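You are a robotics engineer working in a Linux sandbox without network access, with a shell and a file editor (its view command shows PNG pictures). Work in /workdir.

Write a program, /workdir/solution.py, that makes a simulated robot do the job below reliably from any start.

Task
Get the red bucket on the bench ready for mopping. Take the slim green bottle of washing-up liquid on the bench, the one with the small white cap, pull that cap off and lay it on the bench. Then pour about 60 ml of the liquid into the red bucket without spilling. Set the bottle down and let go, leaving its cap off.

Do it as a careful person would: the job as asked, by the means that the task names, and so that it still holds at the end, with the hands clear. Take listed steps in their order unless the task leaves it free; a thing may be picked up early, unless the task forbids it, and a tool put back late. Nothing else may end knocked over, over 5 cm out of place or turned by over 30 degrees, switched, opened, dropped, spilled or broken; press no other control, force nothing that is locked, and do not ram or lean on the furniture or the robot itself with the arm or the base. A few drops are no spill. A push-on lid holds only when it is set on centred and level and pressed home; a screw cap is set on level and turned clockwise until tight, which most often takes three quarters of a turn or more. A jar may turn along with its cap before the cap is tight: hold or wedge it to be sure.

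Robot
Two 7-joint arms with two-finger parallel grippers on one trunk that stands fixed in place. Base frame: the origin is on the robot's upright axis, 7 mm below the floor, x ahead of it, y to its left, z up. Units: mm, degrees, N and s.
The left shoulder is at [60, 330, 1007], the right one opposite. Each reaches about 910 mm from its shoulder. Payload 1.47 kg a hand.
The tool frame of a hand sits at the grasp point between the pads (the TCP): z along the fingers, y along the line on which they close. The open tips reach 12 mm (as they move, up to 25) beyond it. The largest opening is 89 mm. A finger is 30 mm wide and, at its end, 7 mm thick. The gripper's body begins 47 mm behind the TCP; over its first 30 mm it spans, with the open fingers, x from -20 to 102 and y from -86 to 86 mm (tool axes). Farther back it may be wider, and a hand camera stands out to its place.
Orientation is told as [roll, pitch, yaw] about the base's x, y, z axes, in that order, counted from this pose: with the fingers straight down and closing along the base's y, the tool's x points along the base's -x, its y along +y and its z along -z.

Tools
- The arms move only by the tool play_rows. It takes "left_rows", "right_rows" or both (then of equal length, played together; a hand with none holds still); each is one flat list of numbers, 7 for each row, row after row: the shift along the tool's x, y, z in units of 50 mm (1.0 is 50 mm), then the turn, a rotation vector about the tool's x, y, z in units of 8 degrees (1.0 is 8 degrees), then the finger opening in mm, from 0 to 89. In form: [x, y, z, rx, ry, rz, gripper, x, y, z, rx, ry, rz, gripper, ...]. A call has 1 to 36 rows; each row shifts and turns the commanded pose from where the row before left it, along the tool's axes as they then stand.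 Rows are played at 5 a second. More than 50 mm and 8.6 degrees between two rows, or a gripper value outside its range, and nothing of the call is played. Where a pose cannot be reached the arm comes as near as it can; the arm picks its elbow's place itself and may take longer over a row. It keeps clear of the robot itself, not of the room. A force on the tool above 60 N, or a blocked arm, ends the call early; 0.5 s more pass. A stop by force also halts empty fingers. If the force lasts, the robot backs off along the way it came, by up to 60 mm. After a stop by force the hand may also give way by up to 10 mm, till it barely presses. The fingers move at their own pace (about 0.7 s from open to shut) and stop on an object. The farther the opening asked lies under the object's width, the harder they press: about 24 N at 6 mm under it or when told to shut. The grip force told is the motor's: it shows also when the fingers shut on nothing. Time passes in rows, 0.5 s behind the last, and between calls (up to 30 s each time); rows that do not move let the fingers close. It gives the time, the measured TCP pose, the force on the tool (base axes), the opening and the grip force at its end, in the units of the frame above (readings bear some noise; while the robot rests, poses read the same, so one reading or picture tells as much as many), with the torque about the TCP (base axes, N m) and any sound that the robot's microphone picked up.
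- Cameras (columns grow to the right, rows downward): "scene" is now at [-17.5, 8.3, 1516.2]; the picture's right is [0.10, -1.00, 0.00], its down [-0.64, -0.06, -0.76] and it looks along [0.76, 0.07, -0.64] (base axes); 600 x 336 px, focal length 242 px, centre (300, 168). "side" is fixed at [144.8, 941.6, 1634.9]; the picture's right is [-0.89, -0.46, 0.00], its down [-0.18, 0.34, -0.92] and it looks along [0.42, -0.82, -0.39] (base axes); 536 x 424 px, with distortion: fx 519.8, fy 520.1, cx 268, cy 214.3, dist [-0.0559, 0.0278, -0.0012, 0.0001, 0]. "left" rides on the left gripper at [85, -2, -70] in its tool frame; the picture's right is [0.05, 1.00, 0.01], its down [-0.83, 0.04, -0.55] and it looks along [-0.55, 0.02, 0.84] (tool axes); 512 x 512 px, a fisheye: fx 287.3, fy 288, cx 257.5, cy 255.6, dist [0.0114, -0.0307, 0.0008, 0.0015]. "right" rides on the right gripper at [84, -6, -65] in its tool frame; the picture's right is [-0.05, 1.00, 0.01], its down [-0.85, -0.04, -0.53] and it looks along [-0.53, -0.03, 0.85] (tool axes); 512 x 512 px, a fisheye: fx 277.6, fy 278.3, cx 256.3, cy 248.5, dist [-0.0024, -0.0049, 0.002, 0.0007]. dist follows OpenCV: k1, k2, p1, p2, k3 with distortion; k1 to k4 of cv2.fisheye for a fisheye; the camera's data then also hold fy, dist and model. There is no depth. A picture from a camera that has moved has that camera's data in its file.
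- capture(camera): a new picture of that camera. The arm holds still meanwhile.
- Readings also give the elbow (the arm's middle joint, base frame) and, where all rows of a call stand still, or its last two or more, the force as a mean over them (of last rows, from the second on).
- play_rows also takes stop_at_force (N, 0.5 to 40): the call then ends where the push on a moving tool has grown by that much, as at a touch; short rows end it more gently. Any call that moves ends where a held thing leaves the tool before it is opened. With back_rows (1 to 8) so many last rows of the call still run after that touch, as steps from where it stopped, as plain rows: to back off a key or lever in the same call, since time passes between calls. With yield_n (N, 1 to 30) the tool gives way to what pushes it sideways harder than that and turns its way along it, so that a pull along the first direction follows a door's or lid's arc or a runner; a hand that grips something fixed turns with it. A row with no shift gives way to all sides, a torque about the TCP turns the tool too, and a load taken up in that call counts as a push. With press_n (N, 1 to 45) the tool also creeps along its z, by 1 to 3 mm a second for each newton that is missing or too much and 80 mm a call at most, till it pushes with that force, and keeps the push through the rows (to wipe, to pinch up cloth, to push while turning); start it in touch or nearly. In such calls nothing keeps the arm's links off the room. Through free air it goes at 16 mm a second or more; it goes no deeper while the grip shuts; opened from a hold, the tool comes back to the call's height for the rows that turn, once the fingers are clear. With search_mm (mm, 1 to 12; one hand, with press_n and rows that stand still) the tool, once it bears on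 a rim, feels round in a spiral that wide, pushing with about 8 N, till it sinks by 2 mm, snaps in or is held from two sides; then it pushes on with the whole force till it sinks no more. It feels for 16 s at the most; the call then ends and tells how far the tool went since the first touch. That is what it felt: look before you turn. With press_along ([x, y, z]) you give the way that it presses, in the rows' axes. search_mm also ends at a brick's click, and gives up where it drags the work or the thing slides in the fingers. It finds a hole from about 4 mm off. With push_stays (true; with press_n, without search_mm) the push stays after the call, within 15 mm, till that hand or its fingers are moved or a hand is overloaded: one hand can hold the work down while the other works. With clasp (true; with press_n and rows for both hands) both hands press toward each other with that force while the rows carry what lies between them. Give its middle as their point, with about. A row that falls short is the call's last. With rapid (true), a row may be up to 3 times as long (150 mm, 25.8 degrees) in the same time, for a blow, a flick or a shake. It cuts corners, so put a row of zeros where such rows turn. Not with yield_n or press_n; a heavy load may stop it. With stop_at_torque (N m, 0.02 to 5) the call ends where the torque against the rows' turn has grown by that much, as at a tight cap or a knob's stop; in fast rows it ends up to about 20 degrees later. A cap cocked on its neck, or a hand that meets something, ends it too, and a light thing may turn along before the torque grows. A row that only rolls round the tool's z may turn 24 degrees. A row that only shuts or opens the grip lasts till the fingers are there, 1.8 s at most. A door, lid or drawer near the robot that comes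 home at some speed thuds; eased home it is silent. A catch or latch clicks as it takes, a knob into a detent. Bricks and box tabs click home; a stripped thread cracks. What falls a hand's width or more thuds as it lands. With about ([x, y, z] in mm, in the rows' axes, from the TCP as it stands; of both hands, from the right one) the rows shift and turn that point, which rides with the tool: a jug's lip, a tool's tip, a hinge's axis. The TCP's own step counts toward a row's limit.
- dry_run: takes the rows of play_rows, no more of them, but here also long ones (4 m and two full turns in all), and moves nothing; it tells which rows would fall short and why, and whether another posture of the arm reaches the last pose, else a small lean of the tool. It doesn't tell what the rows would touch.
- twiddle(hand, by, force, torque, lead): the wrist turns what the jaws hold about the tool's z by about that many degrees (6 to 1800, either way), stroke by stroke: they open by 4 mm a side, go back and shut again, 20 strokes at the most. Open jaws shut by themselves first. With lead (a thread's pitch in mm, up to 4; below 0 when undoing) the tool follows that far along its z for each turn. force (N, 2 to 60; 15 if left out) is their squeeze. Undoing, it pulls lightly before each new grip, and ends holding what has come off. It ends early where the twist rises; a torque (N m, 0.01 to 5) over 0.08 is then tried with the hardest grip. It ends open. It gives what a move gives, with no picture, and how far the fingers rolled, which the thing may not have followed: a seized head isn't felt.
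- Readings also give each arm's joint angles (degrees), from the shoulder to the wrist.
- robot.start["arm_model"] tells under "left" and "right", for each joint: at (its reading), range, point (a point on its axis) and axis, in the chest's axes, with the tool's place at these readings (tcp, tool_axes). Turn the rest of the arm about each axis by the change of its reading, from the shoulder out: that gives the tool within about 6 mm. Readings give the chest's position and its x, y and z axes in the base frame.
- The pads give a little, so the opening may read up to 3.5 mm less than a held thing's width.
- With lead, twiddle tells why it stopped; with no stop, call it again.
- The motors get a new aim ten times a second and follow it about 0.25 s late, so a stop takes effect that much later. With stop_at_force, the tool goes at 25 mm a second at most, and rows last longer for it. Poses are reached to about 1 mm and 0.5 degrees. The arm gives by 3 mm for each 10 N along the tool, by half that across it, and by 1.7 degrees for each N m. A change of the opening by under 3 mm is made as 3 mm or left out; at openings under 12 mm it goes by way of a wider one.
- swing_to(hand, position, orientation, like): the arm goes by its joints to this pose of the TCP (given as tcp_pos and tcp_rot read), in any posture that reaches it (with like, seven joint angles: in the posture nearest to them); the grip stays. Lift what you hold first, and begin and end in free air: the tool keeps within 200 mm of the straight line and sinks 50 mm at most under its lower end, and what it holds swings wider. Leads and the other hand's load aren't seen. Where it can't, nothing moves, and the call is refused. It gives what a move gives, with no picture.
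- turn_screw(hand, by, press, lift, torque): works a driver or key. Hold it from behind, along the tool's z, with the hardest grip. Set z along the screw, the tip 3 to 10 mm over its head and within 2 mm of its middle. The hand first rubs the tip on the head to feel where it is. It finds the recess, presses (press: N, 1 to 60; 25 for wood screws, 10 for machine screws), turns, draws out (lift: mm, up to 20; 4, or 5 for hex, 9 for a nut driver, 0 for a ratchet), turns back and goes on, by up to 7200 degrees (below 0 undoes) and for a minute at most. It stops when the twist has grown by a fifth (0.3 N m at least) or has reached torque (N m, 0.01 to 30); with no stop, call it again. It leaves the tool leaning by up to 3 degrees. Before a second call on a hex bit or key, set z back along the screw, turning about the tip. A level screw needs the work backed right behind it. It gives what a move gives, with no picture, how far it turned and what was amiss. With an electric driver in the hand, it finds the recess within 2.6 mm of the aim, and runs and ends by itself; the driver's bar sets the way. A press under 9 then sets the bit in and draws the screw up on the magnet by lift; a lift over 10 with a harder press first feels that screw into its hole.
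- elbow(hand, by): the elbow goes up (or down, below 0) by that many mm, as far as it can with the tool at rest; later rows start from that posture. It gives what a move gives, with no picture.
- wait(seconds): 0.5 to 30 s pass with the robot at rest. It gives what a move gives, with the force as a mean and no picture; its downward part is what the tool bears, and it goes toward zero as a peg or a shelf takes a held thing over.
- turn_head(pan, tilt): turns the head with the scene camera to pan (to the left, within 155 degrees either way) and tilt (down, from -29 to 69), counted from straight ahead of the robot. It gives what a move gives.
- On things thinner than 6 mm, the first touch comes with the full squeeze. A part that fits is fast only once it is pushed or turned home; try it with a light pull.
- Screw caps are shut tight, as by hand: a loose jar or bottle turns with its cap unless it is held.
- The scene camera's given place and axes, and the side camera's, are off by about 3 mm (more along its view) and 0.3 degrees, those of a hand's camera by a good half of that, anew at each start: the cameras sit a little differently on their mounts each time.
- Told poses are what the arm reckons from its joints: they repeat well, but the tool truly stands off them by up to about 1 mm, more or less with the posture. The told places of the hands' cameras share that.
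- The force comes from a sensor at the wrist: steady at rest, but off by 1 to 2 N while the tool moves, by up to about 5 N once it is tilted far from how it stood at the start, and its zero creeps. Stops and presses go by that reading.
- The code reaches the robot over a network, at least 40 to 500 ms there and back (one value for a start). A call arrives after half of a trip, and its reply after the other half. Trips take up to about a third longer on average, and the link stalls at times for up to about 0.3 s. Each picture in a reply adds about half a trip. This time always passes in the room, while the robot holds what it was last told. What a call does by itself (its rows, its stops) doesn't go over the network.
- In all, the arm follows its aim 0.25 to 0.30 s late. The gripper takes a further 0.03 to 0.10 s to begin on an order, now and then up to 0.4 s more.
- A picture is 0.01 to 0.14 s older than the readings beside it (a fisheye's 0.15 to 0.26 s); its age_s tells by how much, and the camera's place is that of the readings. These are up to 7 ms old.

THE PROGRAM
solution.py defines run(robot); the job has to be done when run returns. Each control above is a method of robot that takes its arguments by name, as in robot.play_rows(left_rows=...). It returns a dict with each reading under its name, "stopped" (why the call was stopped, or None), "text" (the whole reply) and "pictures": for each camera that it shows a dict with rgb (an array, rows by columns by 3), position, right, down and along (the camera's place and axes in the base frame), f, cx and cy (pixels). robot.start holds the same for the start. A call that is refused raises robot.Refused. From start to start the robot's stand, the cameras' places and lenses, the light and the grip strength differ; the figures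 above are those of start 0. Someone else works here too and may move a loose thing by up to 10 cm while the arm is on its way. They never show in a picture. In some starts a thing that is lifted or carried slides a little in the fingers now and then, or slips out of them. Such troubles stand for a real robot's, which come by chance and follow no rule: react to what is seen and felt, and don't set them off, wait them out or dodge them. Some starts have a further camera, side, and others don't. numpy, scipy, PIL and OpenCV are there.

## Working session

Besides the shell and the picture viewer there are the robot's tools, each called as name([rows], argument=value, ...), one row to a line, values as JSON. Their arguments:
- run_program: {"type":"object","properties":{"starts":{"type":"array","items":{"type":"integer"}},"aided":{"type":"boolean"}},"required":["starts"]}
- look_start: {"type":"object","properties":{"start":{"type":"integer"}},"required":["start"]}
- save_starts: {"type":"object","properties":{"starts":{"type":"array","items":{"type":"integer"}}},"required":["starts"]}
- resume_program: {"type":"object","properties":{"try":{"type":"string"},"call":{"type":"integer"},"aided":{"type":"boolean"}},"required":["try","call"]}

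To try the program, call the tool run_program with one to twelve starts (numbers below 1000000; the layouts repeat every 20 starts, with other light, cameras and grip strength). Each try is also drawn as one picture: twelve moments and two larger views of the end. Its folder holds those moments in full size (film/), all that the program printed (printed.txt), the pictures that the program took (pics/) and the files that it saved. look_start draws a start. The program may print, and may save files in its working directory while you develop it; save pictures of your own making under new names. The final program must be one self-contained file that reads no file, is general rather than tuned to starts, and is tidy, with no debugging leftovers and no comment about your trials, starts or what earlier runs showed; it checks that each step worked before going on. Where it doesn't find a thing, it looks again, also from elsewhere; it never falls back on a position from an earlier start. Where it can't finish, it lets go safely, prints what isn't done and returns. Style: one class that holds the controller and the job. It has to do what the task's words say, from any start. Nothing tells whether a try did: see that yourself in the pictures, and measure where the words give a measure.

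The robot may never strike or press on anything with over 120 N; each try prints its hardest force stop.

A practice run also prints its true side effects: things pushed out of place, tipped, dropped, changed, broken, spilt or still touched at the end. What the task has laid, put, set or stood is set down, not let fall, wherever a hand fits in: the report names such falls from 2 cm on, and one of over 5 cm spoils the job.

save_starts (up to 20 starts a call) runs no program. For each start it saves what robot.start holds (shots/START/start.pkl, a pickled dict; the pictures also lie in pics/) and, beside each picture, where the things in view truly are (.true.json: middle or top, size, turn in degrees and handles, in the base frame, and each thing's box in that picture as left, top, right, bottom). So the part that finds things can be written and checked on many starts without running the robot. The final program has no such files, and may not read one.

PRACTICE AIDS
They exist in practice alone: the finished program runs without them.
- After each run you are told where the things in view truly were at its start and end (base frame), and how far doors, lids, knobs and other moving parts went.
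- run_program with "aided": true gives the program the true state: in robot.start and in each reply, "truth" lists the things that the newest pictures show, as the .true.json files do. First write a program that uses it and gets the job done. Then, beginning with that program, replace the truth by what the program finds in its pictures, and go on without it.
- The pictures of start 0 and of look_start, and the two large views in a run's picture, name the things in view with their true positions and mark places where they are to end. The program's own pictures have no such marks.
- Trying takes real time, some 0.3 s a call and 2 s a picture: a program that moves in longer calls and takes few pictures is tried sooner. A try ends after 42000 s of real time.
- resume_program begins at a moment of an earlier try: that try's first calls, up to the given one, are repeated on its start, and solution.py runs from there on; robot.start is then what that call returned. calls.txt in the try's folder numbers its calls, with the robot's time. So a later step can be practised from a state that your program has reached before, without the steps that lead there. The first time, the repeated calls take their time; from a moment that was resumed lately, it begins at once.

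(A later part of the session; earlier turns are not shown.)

View /workdir/pics/m0.png

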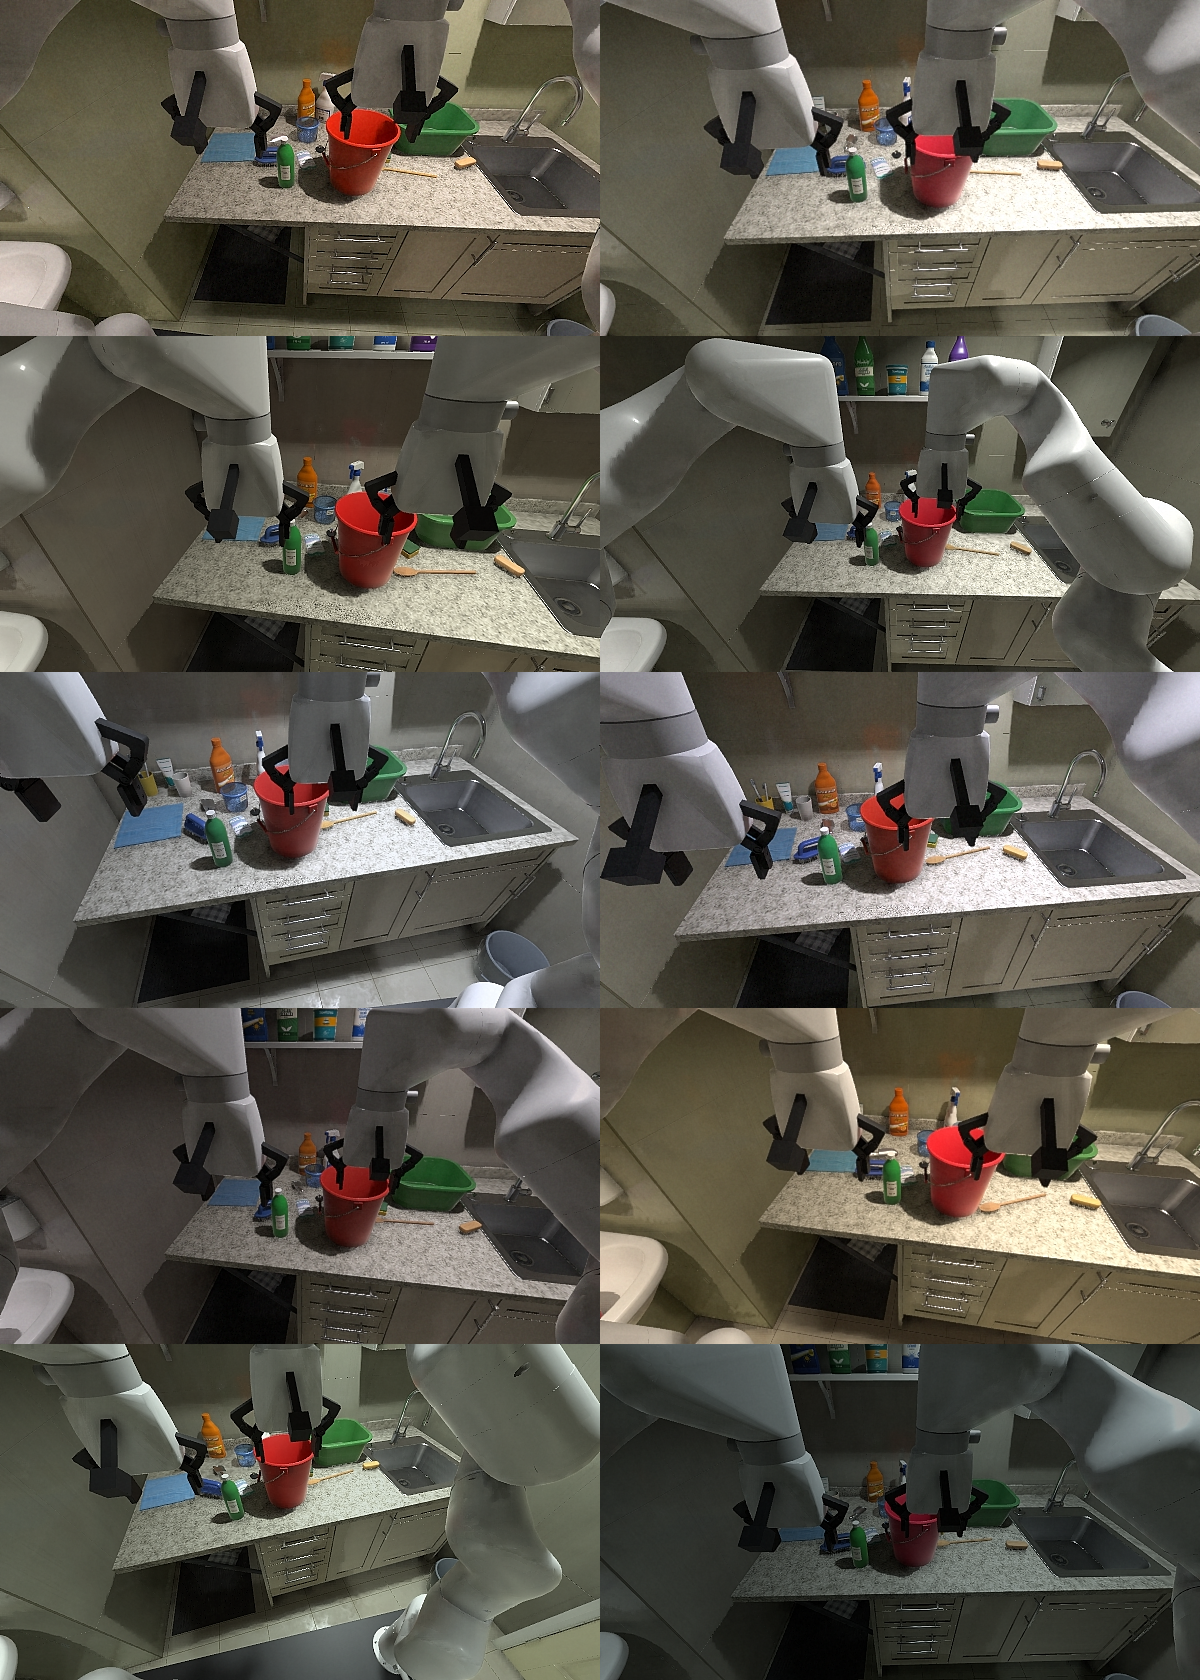

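View /workdir/pics/m1.png

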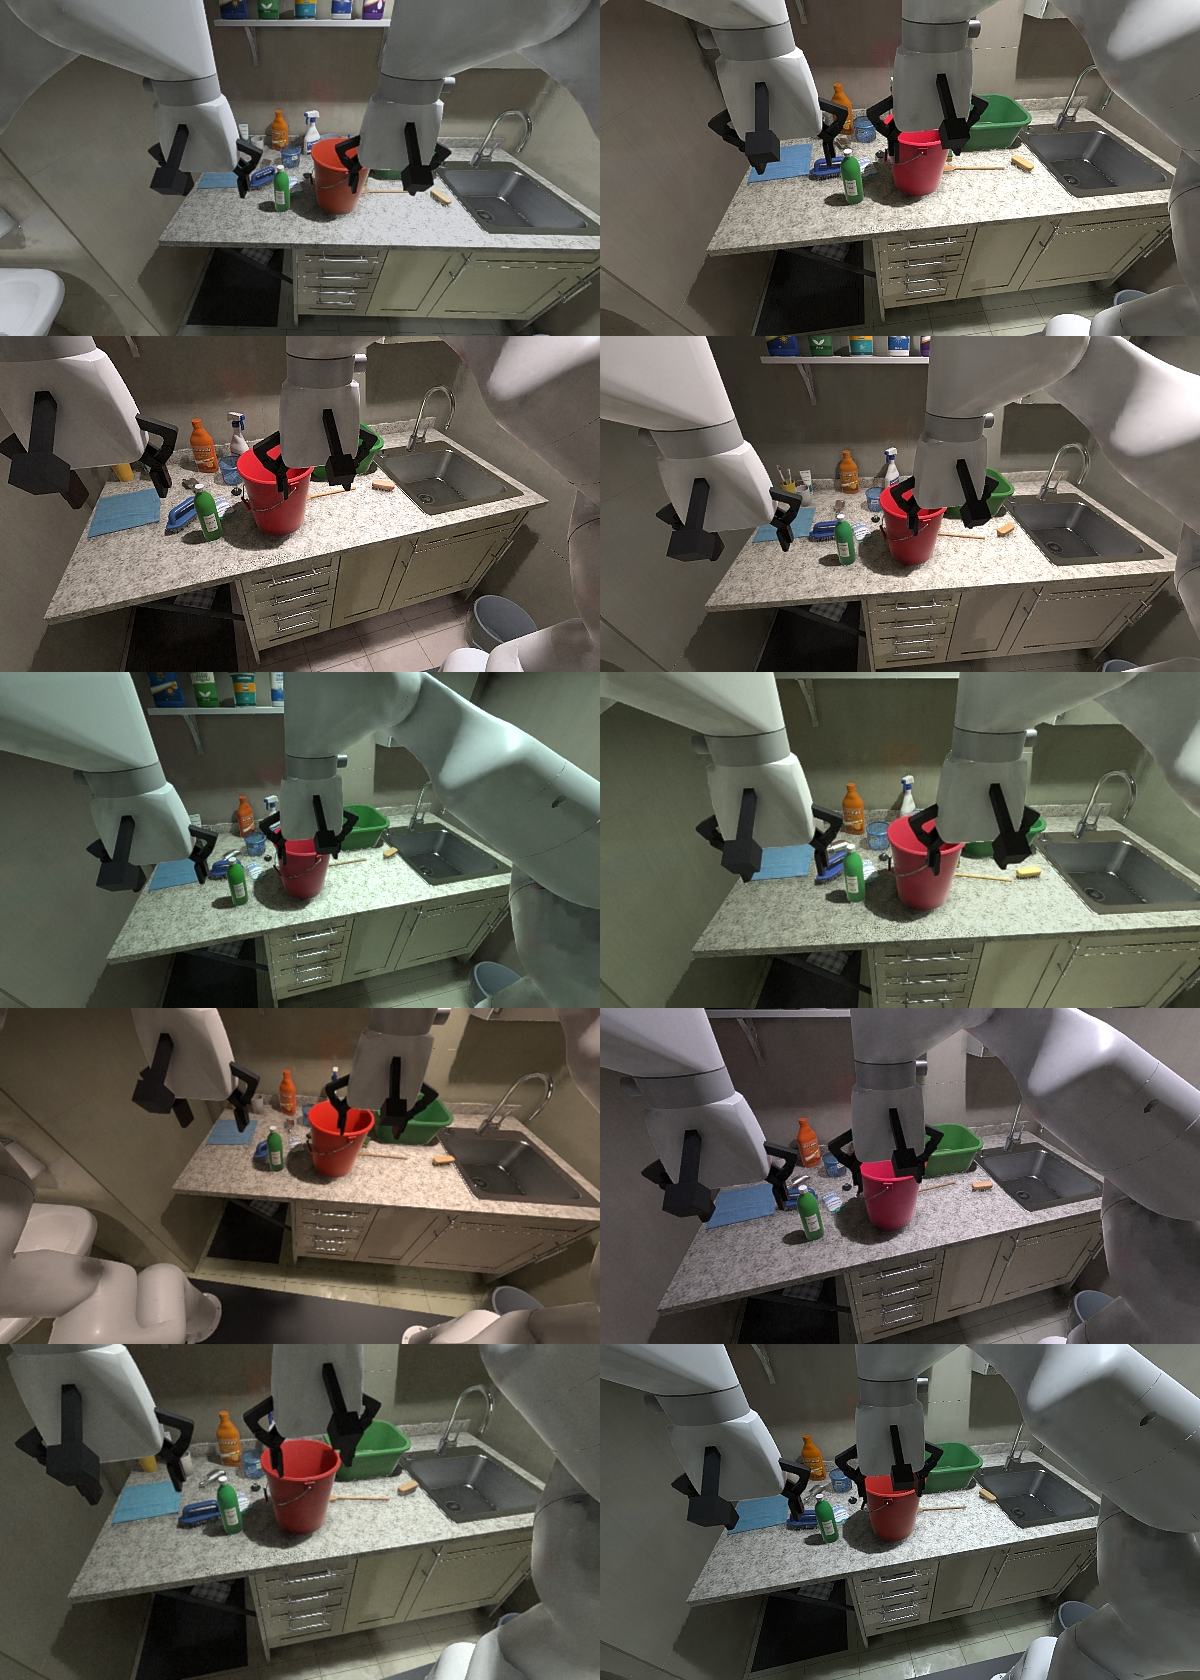

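View /workdir/pics/ms.png

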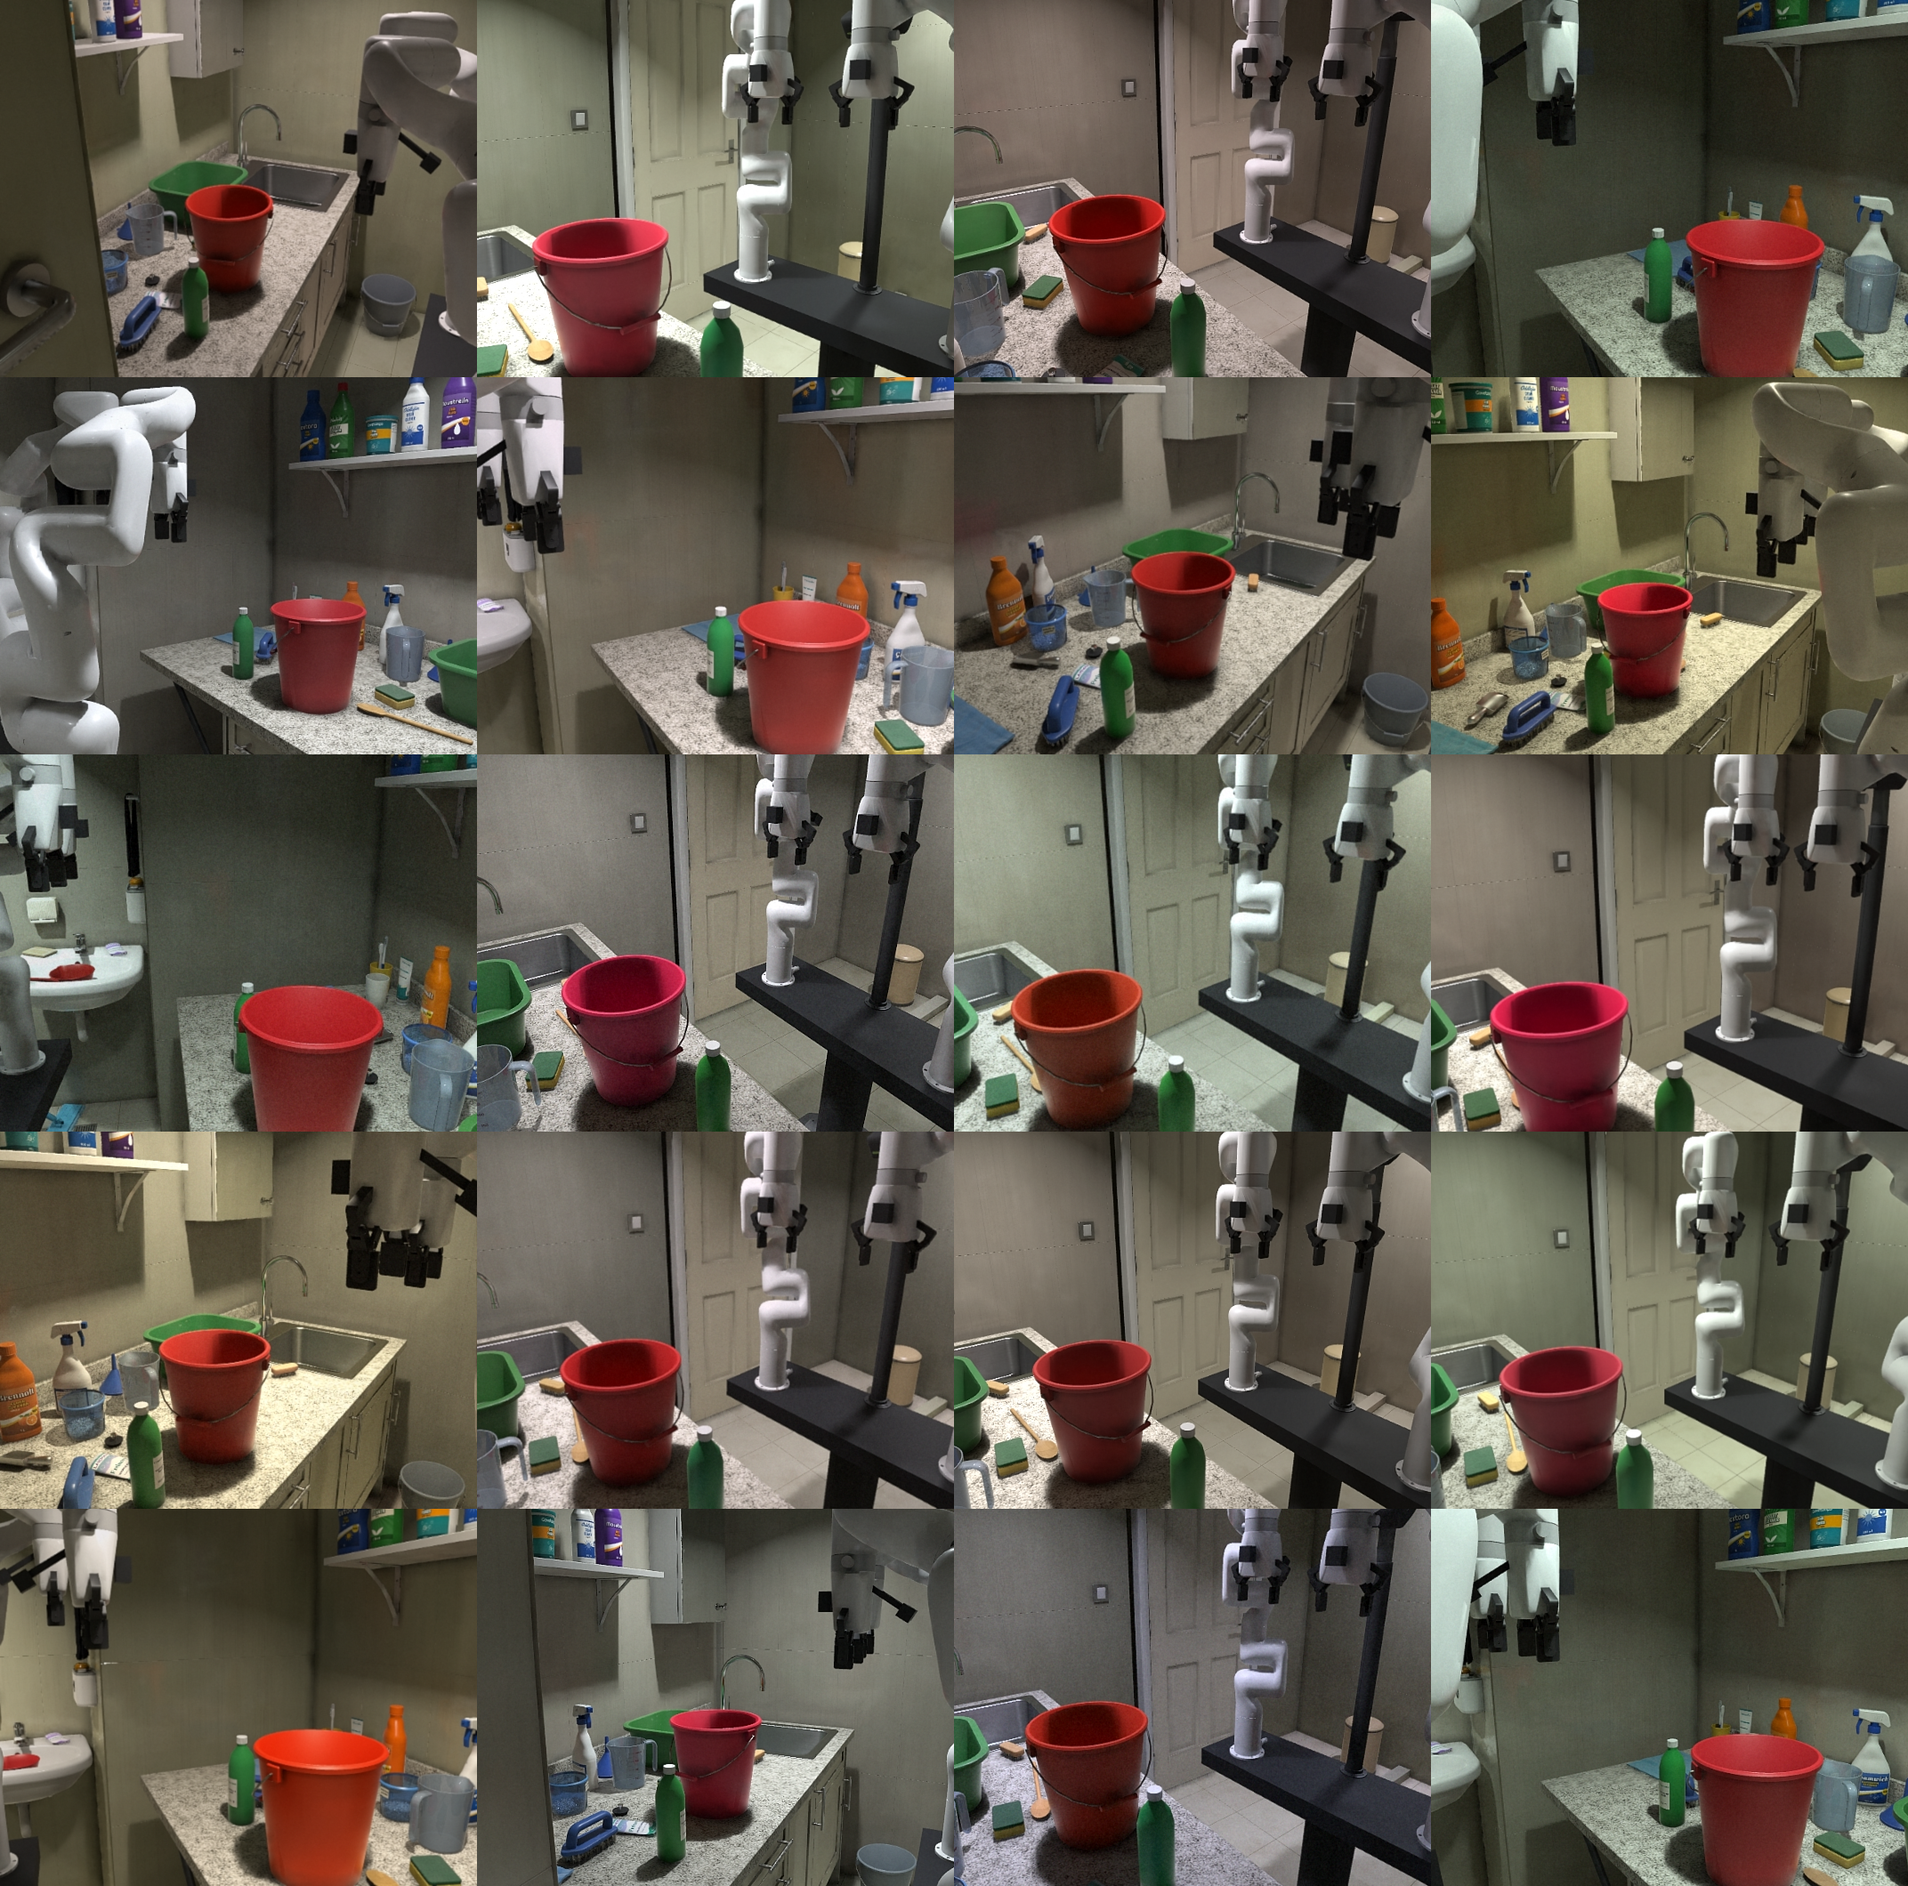

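```bash
mkdir -p /workdir/dev; cd /workdir/dev; cat > kin.py <<'EOF'
import numpy as np, pickle
from scipy.spatial.transform import Rotation as Rot
R0=np.diag([-1.,1,-1])
def rv(v): return Rot.from_rotvec(v).as_matrix()
class Arm:
    def __init__(s,start,hand):
        m=start['arm_model'][hand]
        s.at=np.array(m['at']);s.rng=np.array(m['range']);s.pt=np.array(m['point']);s.ax=np.array(m['axis']);s.ax/=np.linalg.norm(s.ax,axis=1)[:,None]
        s.tcp=np.array(m['tcp']);s.T=np.array(m['tool_axes']).T
        s.cp=np.array(start['chest position']);s.cR=np.array(start['chest axes']).T
    def fk(s,q,full=False):
        R=s.cR.copy();t=s.cp.copy();P=[];A=[]
        for i in range(7):
            P.append(R@s.pt[i]+t);A.append(R@s.ax[i])
            r=rv(s.ax[i]*np.radians(q[i]-s.at[i]))
            t=t+R@(s.pt[i]-r@s.pt[i]);R=R@r
        p=R@s.tcp+t
        return (p,R@s.T,np.array(P),np.array(A)) if full else (p,R@s.T)
    def ik(s,p,R,q0,n=80):
        q=np.array(q0,float)
        for _ in range(n):
            pp,RR,P,A=s.fk(q,True)
            e=np.r_[p-pp,200*Rot.from_matrix(R@RR.T).as_rotvec()]
            if np.linalg.norm(e)<.1:break
            J=np.vstack([np.cross(A,pp-P).T,200*A.T])
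            d=J.T@np.linalg.solve(J@J.T+100*np.eye(6),e)
            d*=min(1,.3/np.abs(d).max())
            q=np.clip(q+np.degrees(d),s.rng[:,0]+3,s.rng[:,1]-3)
        return q,np.linalg.norm(e)
def aim(az,pitch,roll=0):
    a,p=np.radians([az,pitch])
    z=np.array([np.cos(a)*np.cos(p),np.sin(a)*np.cos(p),-np.sin(p)])
    y=np.array([np.sin(a),-np.cos(a),0]);x=np.cross(y,z)
    return np.c_[x,y,z]@rv([0,0,np.radians(roll)])
EOF
cat > t1.py <<'EOF'
from kin import *
np.set_printoptions(precision=0,suppress=True,linewidth=150)
s=pickle.load(open('../shots/0/start.pkl','rb'))
L=Arm(s,'left');Rr=Arm(s,'right')
print(L.fk([0,0,0,90,0,90,0],True)[:3])
for b in [(688,131),(649,196),(741,144),(679,20),(600,250)]:
  for az in [0,-20,-40,-60]:
    out=[]
    q=[10,20,0,60,0,-50,0]
    for back in [0,130]:
        R=aim(az,0);p=np.array([*b,915])-back*R[:,2]
        q,e=L.ik(p,R,q);P=L.fk(q,True)[2]
        out.append(f'{q} {e:.0f} w{P[4]}')
    print(b,az,*out)
EOF
python3 t1.py; cd ..; python3 -c "
from PIL import Image
a=Image.open('shots/1/pics/000_side.png').crop((200,300,360,424)).resize((640,496),Image.LANCZOS)
b=Image.open('shots/6/pics/000_side.png').crop((100,285,260,409)).resize((640,496),Image.LANCZOS)
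c=Image.new('RGB',(1280,496));c.paste(a,(0,0));c.paste(b,(640,0));c.save('pics/z.png')"
```

```text
(array([ 531.,  330., 1131.]), array([[ 1.,  0.,  0.],
       [ 0., -1., -0.],
       [ 0.,  0., -1.]]), array([[  60.,  330., 1007.],
       [  60.,  330., 1007.],
       [  60.,  330., 1300.],
       [ 112.,  330., 1300.],
       [ 455.,  330., 1378.],
       [ 455.,  330., 1378.],
       [ 531.,  330., 1281.]]))
(688, 131) 0 [ 22.  53.   8. 111.  28. -78. -13.] 0 w[441. 113. 841.] [ 32.  44.   6. 135.  37. -92.  -4.] 0 w[311. 126. 839.]
(688, 131) -20 [ 14.  50.   3. 117.  -5. -77.  -1.] 0 w[456. 214. 839.] [  7.  43.   8. 143.  -7. -92.  -6.] 16 w[331. 253. 839.]
(688, 131) -40 [  6.  53.  -3. 108. -37. -76.  13.] 0 w[510. 303. 841.] [  1.  46.  -9. 130. -45. -92.   8.] 0 w[406. 381. 840.]
(688, 131) -60 [  1.  64.  -6.  83. -64. -79.  33.] 0 w[600. 365. 851.] [ -7.  58. -12.  98. -71. -92.  27.] 0 w[530. 475. 847.]
(649, 196) 0 [ 17.  47.   5. 126.  21. -85.  -6.] 0 w[402. 188. 839.] [ 51.  44. -20. 151.  36. -92.  18.] 1 w[272. 220. 843.]
(649, 196) -20 [  9.  46.  -1. 128. -12. -84.   2.] 0 w[418. 283. 839.] [-34.  50.  35. 154. -26. -92. -31.] 8 w[282. 288. 850.]
(649, 196) -40 [  1.  50.  -7. 117. -43. -84.  13.] 0 w[471. 368. 841.] [-16.  44.  -4. 136. -59. -92.   2.] 0 w[362. 440. 839.]
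(649, 196) -60 [ -4.  59.  -9.  93. -68. -87.  29.] 0 w[557. 428. 848.] [-21.  55.  -6. 102. -83. -92.  23.] 0 w[486. 537. 845.]
(741, 144) 0 [ 20.  57.   6. 100.  25. -71. -14.] 0 w[494. 126. 841.] [ 23.  47.  10. 127.  29. -88. -10.] 0 w[364. 131. 840.]
(741, 144) -20 [ 11.  55.   1. 105.  -8. -70.   2.] 0 w[510. 231. 839.] [ 10.  45.  -0. 133. -10. -88.   1.] 0 w[387. 274. 839.]
(741, 144) -40 [  3.  60.  -3.  92. -41. -70.  20.] 0 w[569. 323. 844.] [ -1.  50.  -9. 117. -47. -86.  14.] 0 w[465. 401. 841.]
(741, 144) -60 [ -2.  76.  -6.  54. -68. -74.  48.] 0 w[667. 386. 864.] [-10.  66. -11.  77. -71. -88.  38.] 0 w[593. 494. 855.]
(679, 20) 0 [ 33.  60.  13.  93.  40. -76. -26.] 0 w[432. -13. 847.] [ 36.  52.  19. 117.  46. -92. -20.] 0 w[302.  -5. 843.]
(679, 20) -20 [ 24.  54.   9. 108.  10. -73. -10.] 0 w[443.  92. 840.] [ 24.  45.  11. 135.  12. -91.  -8.] 0 w[321. 139. 840.]
(679, 20) -40 [ 15.  54.   4. 106. -24. -71.   5.] 0 w[494. 184. 839.] [ 12.  45.  -0. 132. -29. -88.   2.] 0 w[392. 264. 839.]
(679, 20) -60 [  9.  62.  -1.  86. -55. -71.  26.] 0 w[585. 251. 847.] [  3.  54.  -7. 107. -61. -86.  20.] 0 w[513. 359. 843.]
(600, 250) 0 [ 14.  43.   1. 139.  15. -92.  -0.] 1 w[353. 250. 839.] [ 73.  58. -43. 165.  36. -92.  47.] 0 w[223. 306. 863.]
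(600, 250) -20 [  3.  44.  -3. 138. -20. -92.   2.] 1 w[369. 337. 839.] [-50.  50.  34. 163. -42. -92. -37.] 0 w[230. 336. 854.]
(600, 250) -40 [ -4.  47. -10. 126. -50. -91.  10.] 0 w[420. 419. 840.] [-31.  43.  -2. 140. -72. -92.  -3.] 0 w[309. 489. 839.]
(600, 250) -60 [-10.  55. -10. 104. -74. -92.  23.] 0 w[502. 478. 845.] [-34.  53.  -1. 107. -94. -92.  20.] 0 w[434. 589. 843.]
```

View /workdir/pics/z.png

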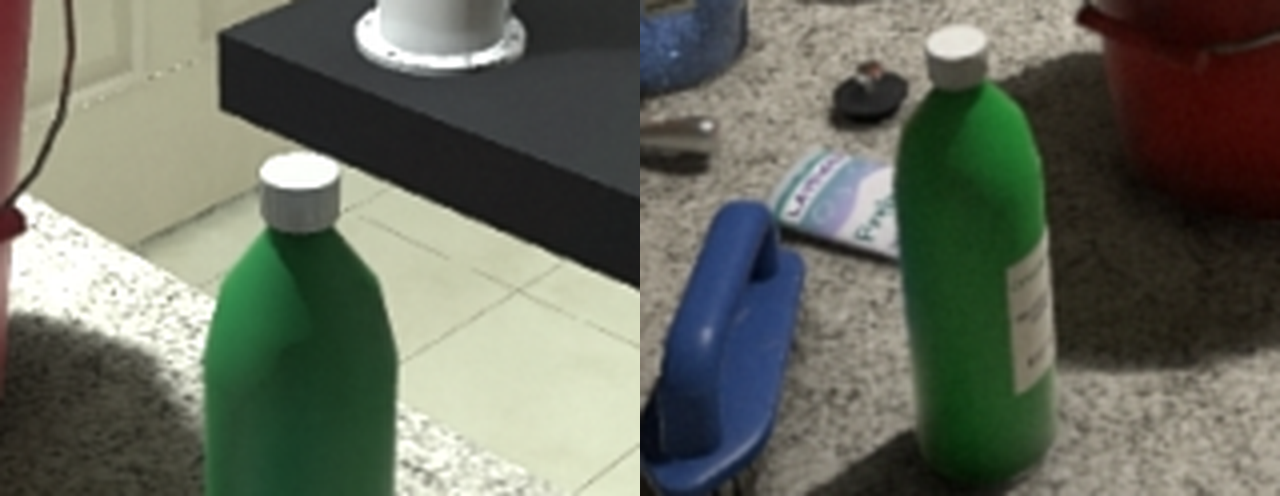

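```bash
cd /workdir; cat > dev/lib.py <<'EOF'
import numpy as np, pickle, time
from scipy.spatial.transform import Rotation as Rot
np.set_printoptions(precision=2,suppress=True,linewidth=170)
R0=np.diag([-1.,1,-1])
UP=np.array([0,0,1.])
def rv(v): return Rot.from_rotvec(v,degrees=True).as_matrix()
def aim(az,pitch,roll=0):
    a,p=np.radians([az,pitch])
    z=np.array([np.cos(a)*np.cos(p),np.sin(a)*np.cos(p),-np.sin(p)])
    y=np.array([np.sin(a),-np.cos(a),0]);x=np.cross(y,z)
    return np.c_[x,y,z]@rv([0,0,roll])
class C:
    def __init__(s,robot): s.r=robot;s.now=dict(robot.start);s.truth={};s.note(robot.start)
    def note(s,o):
        for t in o.get('truth') or []:
            s.truth[t['name']]=t
    def call(s,n,**k):
        o=getattr(s.r,n)(**k);s.now.update(o);s.note(o);return o
    def pose(s,h): return np.array(s.now[h+'_tcp_pos']),Rot.from_euler('xyz',s.now[h+'_tcp_rot'],degrees=True).as_matrix()@R0
    def swing(s,h,p,R,like):
        return s.call('swing_to',hand=h,position=list(map(float,p)),orientation=Rot.from_matrix(R@R0).as_euler('xyz',degrees=True).tolist(),like=like)
    def move(s,h,p,R,g,step=25,turn=7,**k):
        p0,Ra=s.pose(h)
        if R is None:R=Ra
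        w=Rot.from_matrix(Ra.T@R).as_rotvec(degrees=True)
        n=int(max(1,np.ceil(np.linalg.norm(p-p0)/step),np.ceil(np.linalg.norm(w)/turn)))
        rows=[[*((Ra@rv(w*i/n)).T@(p-p0)/n/50),*(w/n/8),g] for i in range(n)]
        for i in range(0,n,36):
            o=s.call('play_rows',**{h+'_rows':np.ravel(rows[i:i+36]).tolist()},**k)
            if o['stopped']:break
        s.show(h,o);return o
    def grip(s,h,g):
        o=s.call('play_rows',**{h+'_rows':[0,0,0,0,0,0,g]});s.show(h,o);return o
    def show(s,h,o):
        print(o['time'],h,*[o[h+k] for k in ['_tcp_pos','_tcp_rot','_force','_wrist_torque','_width','_finger_force','_joint angles']],o['stopped'],list(o.get('pictures',{})))
EOF
cat dev/lib.py - > solution.py <<'EOF'
def run(robot):
    print(robot.start['truth'])
    c=C(robot)
    b=c.truth['washing-up liquid'];z0=b['foot_top_z'][0];B=np.array([*b['centre'][:2],z0])
    o=c.swing('right',[480,-330,1250],aim(30,50),[30,0,0,60,0,50,0]);print(o['text'])
    R=aim(-15,15);G=B+85*UP;h=np.array([np.cos(np.radians(-15)),np.sin(np.radians(-15)),0])
    o=c.swing('left',G-170*h+200*UP,R,[15,-20,0,140,0,-50,0]);c.show('left',o)
    o=c.call('capture',camera='left');print(o['text'])
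    c.call('capture',camera='scene')
    o=c.move('left',G-130*h,R,89);print(o['text'])
    c.call('capture',camera='left')
    c.move('left',G,R,89,step=12)
    c.grip('left',58)
    for cam in ['left','right','side','scene']:c.call('capture',camera=cam)
    o=c.call('wait',seconds=1);print(o['text'])
    c.move('left',G+30*UP,R,58,step=8)
    for t in [.5,.5,.5,1,1,1,3,3,3,10,10,10,30,30]:
        o=c.call('wait',seconds=t);print(o['time'],o['left_force'],o['left_wrist_torque'],o['right_force'],o['right_wrist_torque'])
    print(o['text']);print([k for k in o])
    o=c.call('play_rows',left_rows=[0,0,0,0,0,0,58]*8);print(o['text'])
    c.move('left',G-5*UP,R,58,step=3,stop_at_force=4)
    c.grip('left',89)
    c.move('left',G-130*h,R,89)
EOF
python3 -c "
import sys;sys.path.insert(0,'dev')
from lib import *
for h in ['left','right']:
  A=[]
  for i in range(20):
    s=pickle.load(open(f'shots/{i}/start.pkl','rb'))
    R=Rot.from_euler('xyz',s[h+'_tcp_rot'],degrees=True).as_matrix()@R0;p=s['pictures'][h]
    A.append([*R.T@(p['position']-s[h+'_tcp_pos']),*R.T@p['along']])
  print(np.min(A,0),np.max(A,0))
"
```

```text
[ 81.69  -4.3  -70.8   -0.58  -0.07   0.82] [ 91.71   7.2  -64.44  -0.45   0.07   0.89]
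[ 82.3   -6.45 -69.5   -0.58  -0.06   0.82] [ 93.6    5.1  -63.9   -0.44   0.07   0.9 ]
```

run_program(starts=[0], aided=true)

```text
start 0: the program ran to its end; ended at 140 s after 32 calls; force stops 0; side effects: none; picture: runs/002_start0/film.png
truly, at the start (base frame, mm): washing-up liquid middle [688.0, 131.0, 935.0], turned 5.0 degrees; bucket middle [734.0, -136.0, 957.0], turned 16.0 degrees
truly, at the end (base frame, mm): washing-up liquid middle [689.0, 131.0, 935.0], turned 5.0 degrees; bucket middle [734.0, -136.0, 957.0], turned 16.0 degrees; washing-up liquid cap middle [689.0, 131.0, 1038.0], turned 5.0 degrees; red bucket bail middle [707.0, -39.0, 970.0], turned to -0.0 degrees (shut 0.0, open 264.0); scrubbing brush middle [812.0, 209.0, 869.0], turned 98.0 degrees; open washing powder sachet middle [839.0, 65.0, 834.0]; rubber basin plug middle [928.0, 4.0, 842.0], turned 3.0 degrees; top bench drawer middle [762.0, -151.0, 713.0], slid to 0.0 (shut 0.0, open 475.0); powder scoop middle [969.0, 228.0, 843.0], turned 128.0 degrees; cleaning cloth middle [912.0, 433.0, 830.0], its own corners [[811.0, 299.0, 836.0], [1047.0, 330.0, 830.0], [1015.0, 567.0, 830.0], [778.0, 536.0, 830.0]], 100% lying open
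truly, parts that move: red bucket bail turns from 0 (shut) to 264 (open) degrees: -0 at the start, -0 to -0 on the way, -0 at the end; top bench drawer slides from 0 (shut) to 475 (open) mm: 0 at the start, 0 to 0 on the way, 0 at the end; second bench drawer slides from 0 (shut) to 475 (open) mm: 0 at the start, 0 to 0 on the way, 0 at the end
e: [-0.09, 0.0, 0.0]
left_width: 65.1
left_finger_force: 23.3
left_joint angles: [17.7, 33.3, 2.4, 125.4, 6.2, -53.7, -3.8]
left_elbow: [254.0, 265.9, 1223.2]
right_tcp_pos: [480.4, -330.1, 1250.1]
right_tcp_rot: [0.0, 39.8, -149.7]
right_force: [0.0, 0.2, 0.5]
right_mean force: [-0.04, 0.12, 0.39]
right_wrist_torque: [-0.05, 0.07, -0.02]
right_width: 88.9
right_finger_force: 0.1
right_joint angles: [-17.5, -30.3, 2.7, 112.8, 30.4, 69.6, -48.6]
right_elbow: [-36.9, -296.9, 1286.1]
chest position: [0.2, -0.0, 1007.0]
chest axes: [[1.0, 0.0, -0.0001], [0.0, 1.0, 0.0], [0.0001, 0.0, 1.0]]
head pan, tilt: [5.6, 40.1]
['stopped', 'text', 'time', 'left_tcp_pos', 'left_tcp_rot', 'left_force', 'left_mean force', 'left_wrist_torque', 'left_width', 'left_finger_force', 'left_joint angles', 'left_elbow', 'right_tcp_pos', 'right_tcp_rot', 'right_force', 'right_mean force', 'right_wrist_torque', 'right_width', 'right_finger_force', 'right_joint angles', 'right_elbow', 'chest position', 'chest axes', 'head pan, tilt', 'truth', 'pictures']
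time: 133.9
left_tcp_pos: [687.5, 130.7, 941.0]
left_tcp_rot: [-0.4, 74.8, 164.6]
left_force: [0.0, 0.2, -3.8]
left_mean force: [0.02, 0.26, -3.8]
left_wrist_torque: [-0.08, -0.01, 0.01]
left_width: 65.1
left_finger_force: 24.3
left_joint angles: [17.7, 33.3, 2.4, 125.4, 6.2, -53.7, -3.8]
left_elbow: [254.0, 265.9, 1223.2]
right_tcp_pos: [480.4, -330.1, 1250.1]
right_tcp_rot: [0.0, 39.8, -149.7]
right_force: [0.0, 0.1, 0.2]
right_mean force: [-0.06, 0.05, 0.38]
right_wrist_torque: [-0.01, 0.04, -0.01]
right_width: 88.9
right_finger_force: 0.0
right_joint angles: [-17.4, -30.3, 2.7, 112.8, 30.4, 69.6, -48.6]
right_elbow: [-36.9, -296.9, 1286.1]
left joints allow a turn about the tool's z of: [300.0, -300.0]
chest position: [0.2, -0.0, 1007.0]
chest axes: [[1.0, 0.0, -0.0001], [0.0, 1.0, 0.0], [0.0001, 0.0, 1.0]]
head pan, tilt: [5.6, 40.1]
137.1 left [688.6, 130.6, 912.5] [-0.3, 74.9, 164.7] [0.5, 0.1, -1.5] [-0.08, 0.08, 0.02] 65.1 23.2 [17.6, 38.2, 2.4, 123.8, 5.6, -57.0, -3.4] stopped in row 12 (left hand): the force on the tool changed by as much as was asked; the commanded pose now lies on the row's line, as far along as the tool got []
138.2 left [688.6, 130.6, 912.7] [-0.3, 74.9, 164.7] [0.3, 0.1, -0.1] [-0.06, 0.03, 0.01] 88.9 0.1 [17.6, 38.2, 2.4, 123.8, 5.5, -57.1, -3.4] None []
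140.2 left [562.3, 164.1, 910.9] [1.0, 75.5, 165.9] [0.4, 0.4, -0.3] [-0.07, 0.03, -0.03] 88.9 0.0 [17.9, 28.5, 3.7, 150.1, 6.4, -74.2, -1.7] None []
```

```bash
cd /workdir/runs/002_start0; ls . pics film; grep -E '^[0-9]' printed.txt | cut -c1-220; head -1 printed.txt; cut -c1-150 calls.txt | head -14
```

```text
.:
calls.txt
film
film.png
pics
printed.txt
solution.py

film:
00_0s.png
01_7s.png
02_13s.png
03_16s.png
04_21s.png
05_27s.png
06_49s.png
07_59s.png
08_70s.png
09_101s.png
10_140s.png
11_140s.png

pics:
000_left.json
000_left.png
000_right.json
000_right.png
000_scene.json
000_scene.png
000_side.json
000_side.png
004_left.json
004_left.png
005_scene.json
005_scene.png
007_left.json
007_left.png
011_left.json
011_left.png
012_right.json
012_right.png
013_side.json
013_side.png
014_scene.json
014_scene.png
6.6 left [524.0, 175.1, 1112.0] [0.0, 75.2, 164.9] [0.4, 0.1, 0.0] [-0.07, 0.05, 0.01] 88.9 0.0 [18.2, -21.3, 6.2, 158.0, 15.0, -32.4, -8.3] None []
9.6 left [561.7, 165.6, 911.9] [-0.2, 75.1, 164.8] [0.5, -0.2, -0.2] [-0.07, 0.03, 0.04] 88.9 0.0 [18.1, 27.8, 3.3, 150.5, 6.5, -73.5, -1.9] None []
12.7 left [688.5, 130.4, 911.0] [0.3, 74.6, 165.3] [0.1, 0.1, -0.4] [-0.09, -0.02, 0.02] 88.9 0.1 [17.6, 38.2, 2.4, 123.8, 5.6, -56.8, -3.3] None []
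14.6 left [688.3, 130.5, 912.3] [0.3, 74.8, 165.3] [2.1, 0.1, 2.4] [-0.05, -0.01, 0.04] 65.1 24.0 [17.6, 38.1, 2.4, 123.8, 5.7, -56.8, -3.3] None []
18.8 left [687.3, 130.8, 940.8] [-0.4, 74.7, 164.6] [0.1, 0.0, -3.7] [-0.06, 0.01, 0.03] 65.1 24.2 [17.7, 33.2, 2.4, 125.5, 6.2, -53.6, -3.8] None []
19.9 [0.1, -0.1, -3.7] [-0.07, 0.01, 0.04] [-0.3, 0.1, 0.1] [-0.02, 0.01, -0.03]
21.1 [0.2, 0.0, -3.6] [-0.07, 0.02, 0.03] [-0.2, 0.0, -0.1] [0.0, 0.0, -0.02]
22.2 [0.1, -0.1, -3.6] [-0.06, 0.01, 0.05] [-0.2, 0.4, 0.3] [-0.06, 0.03, -0.05]
23.9 [0.1, -0.1, -3.8] [-0.07, -0.01, 0.05] [-0.1, -0.1, 0.2] [0.0, 0.03, 0.0]
25.5 [0.1, -0.1, -3.7] [-0.07, 0.0, 0.06] [-0.1, -0.1, 0.1] [0.01, 0.03, 0.0]
27.2 [0.0, -0.1, -3.6] [-0.07, 0.01, 0.05] [0.0, 0.3, 0.2] [-0.04, 0.06, -0.03]
30.8 [0.1, -0.1, -3.7] [-0.07, 0.01, 0.04] [-0.2, 0.2, 0.4] [-0.04, 0.05, -0.03]
34.5 [0.1, -0.1, -3.7] [-0.08, 0.0, 0.04] [-0.3, 0.1, 0.2] [-0.01, 0.01, -0.02]
38.1 [0.2, 0.0, -3.6] [-0.07, 0.03, 0.03] [-0.4, 0.0, 0.6] [-0.03, 0.03, -0.03]
48.8 [0.1, 0.0, -3.7] [-0.08, 0.02, 0.03] [-0.3, -0.1, 0.1] [0.01, 0.0, -0.01]
59.4 [0.2, 0.1, -3.7] [-0.08, 0.01, 0.03] [-0.1, 0.0, 0.3] [-0.01, 0.04, -0.01]
70.3 [0.2, 0.1, -3.8] [-0.08, 0.01, 0.01] [0.0, 0.0, 0.3] [-0.01, 0.05, 0.0]
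101.0 [0.1, 0.2, -3.7] [-0.08, 0.01, 0.02] [-0.5, 0.0, 0.5] [-0.02, 0.01, -0.03]
131.6 [0.1, 0.3, -3.8] [-0.09, 0.0, 0.0] [0.0, 0.2, 0.5] [-0.05, 0.07, -0.02]
137.1 left [688.6, 130.6, 912.5] [-0.3, 74.9, 164.7] [0.5, 0.1, -1.5] [-0.08, 0.08, 0.02] 65.1 23.2 [17.6, 38.2, 2.4, 123.8, 5.6, -57.0, -3.4] stopped in row 12 (left hand): the force on the tool changed by as much as wa
138.2 left [688.6, 130.6, 912.7] [-0.3, 74.9, 164.7] [0.3, 0.1, -0.1] [-0.06, 0.03, 0.01] 88.9 0.1 [17.6, 38.2, 2.4, 123.8, 5.5, -57.1, -3.4] None []
140.2 left [562.3, 164.1, 910.9] [1.0, 75.5, 165.9] [0.4, 0.4, -0.3] [-0.07, 0.03, -0.03] 88.9 0.0 [17.9, 28.5, 3.7, 150.1, 6.4, -74.2, -1.7] None []
[{'name': 'washing-up liquid', 'centre': [688.0, 131.0, 935.0], 'size': [66.0, 66.0, 216.0], 'yaw': 5.0, 'tilt': 0, 'foot_top_z': [827.0, 1043.0]}, {'name': 'bucket', 'centre': [734.0, -136.0, 957.0], 'size': [258.0, 240.0, 260.0], 'yaw': 16.0, 'tilt': 0, 'foot_top_z': [827.0, 1087.0]}]
1 2.7 s swing_to
2 6.6 s swing_to
3 6.7 s capture
4 7.0 s capture
5 9.6 s play_rows
6 9.7 s capture
7 12.7 s play_rows
8 14.6 s play_rows
9 14.7 s capture
10 15.0 s capture
11 15.3 s capture
12 15.5 s capture
13 17.2 s wait
14 18.8 s play_rows
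```

View /workdir/runs/002_start0/film.png

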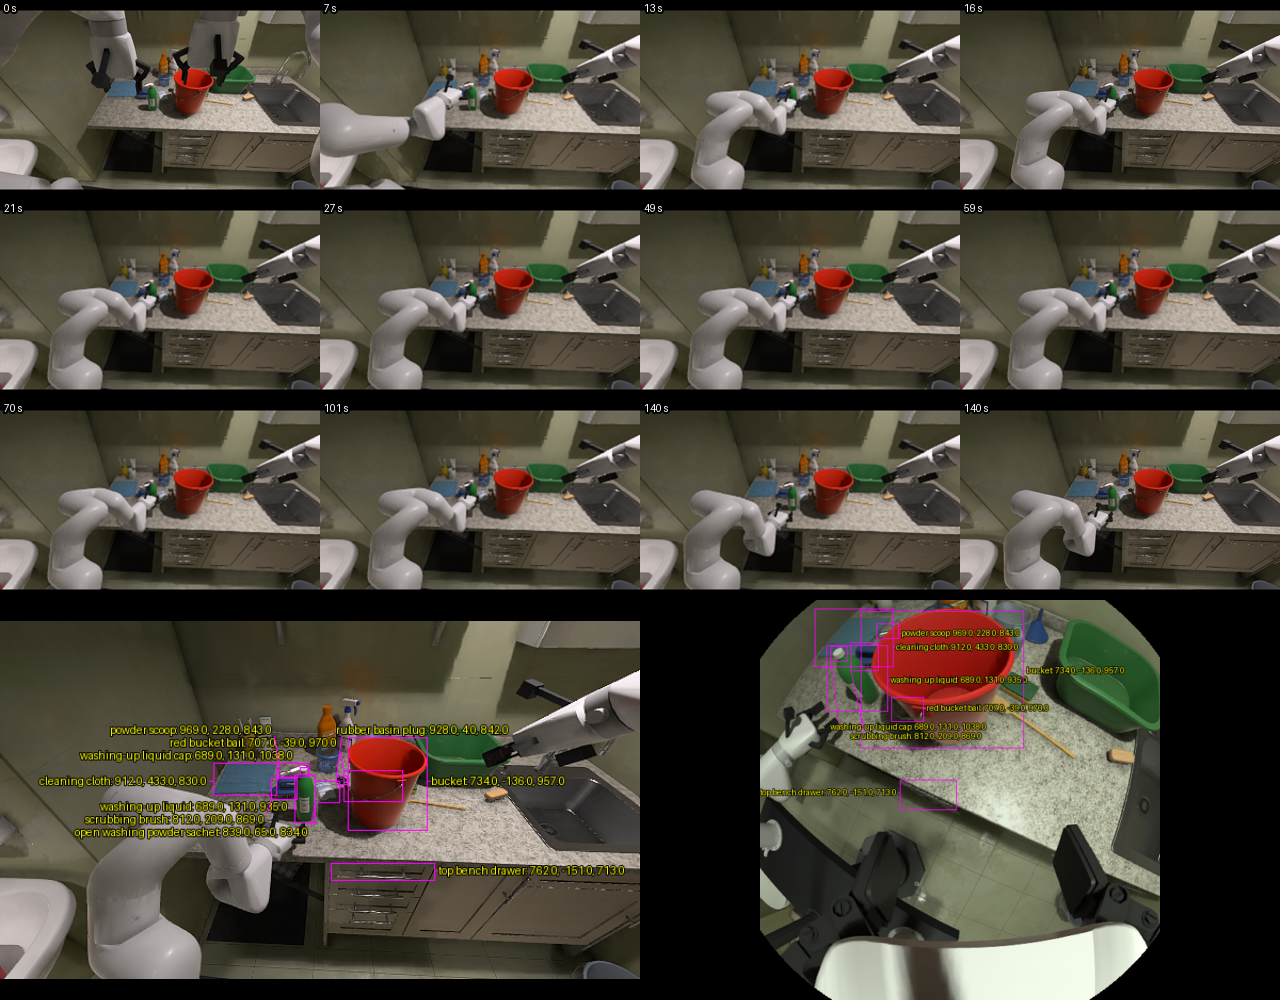

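```bash
cd /workdir; cat > dev/mont.py <<'EOF'
import sys
from PIL import Image, ImageDraw
out,cols,h=sys.argv[1],int(sys.argv[2]),int(sys.argv[3])
ims=[]
for f in sys.argv[4:]:
    im=Image.open(f).convert('RGB');im=im.resize((im.width*h//im.height,h),Image.LANCZOS)
    ImageDraw.Draw(im).text((2,2),f.replace('runs/','').replace('pics/','')[-34:],fill=(255,255,0));ims.append(im)
w=max(i.width for i in ims)
M=Image.new('RGB',(w*cols,h*((len(ims)+cols-1)//cols)))
for k,im in enumerate(ims):M.paste(im,(k%cols*w,k//cols*h))
M.save(out)
EOF
python3 dev/mont.py pics/z.png 2 512 runs/002_start0/pics/{004_left,007_left,011_left,013_side}.png
```

```text
(no output)
```

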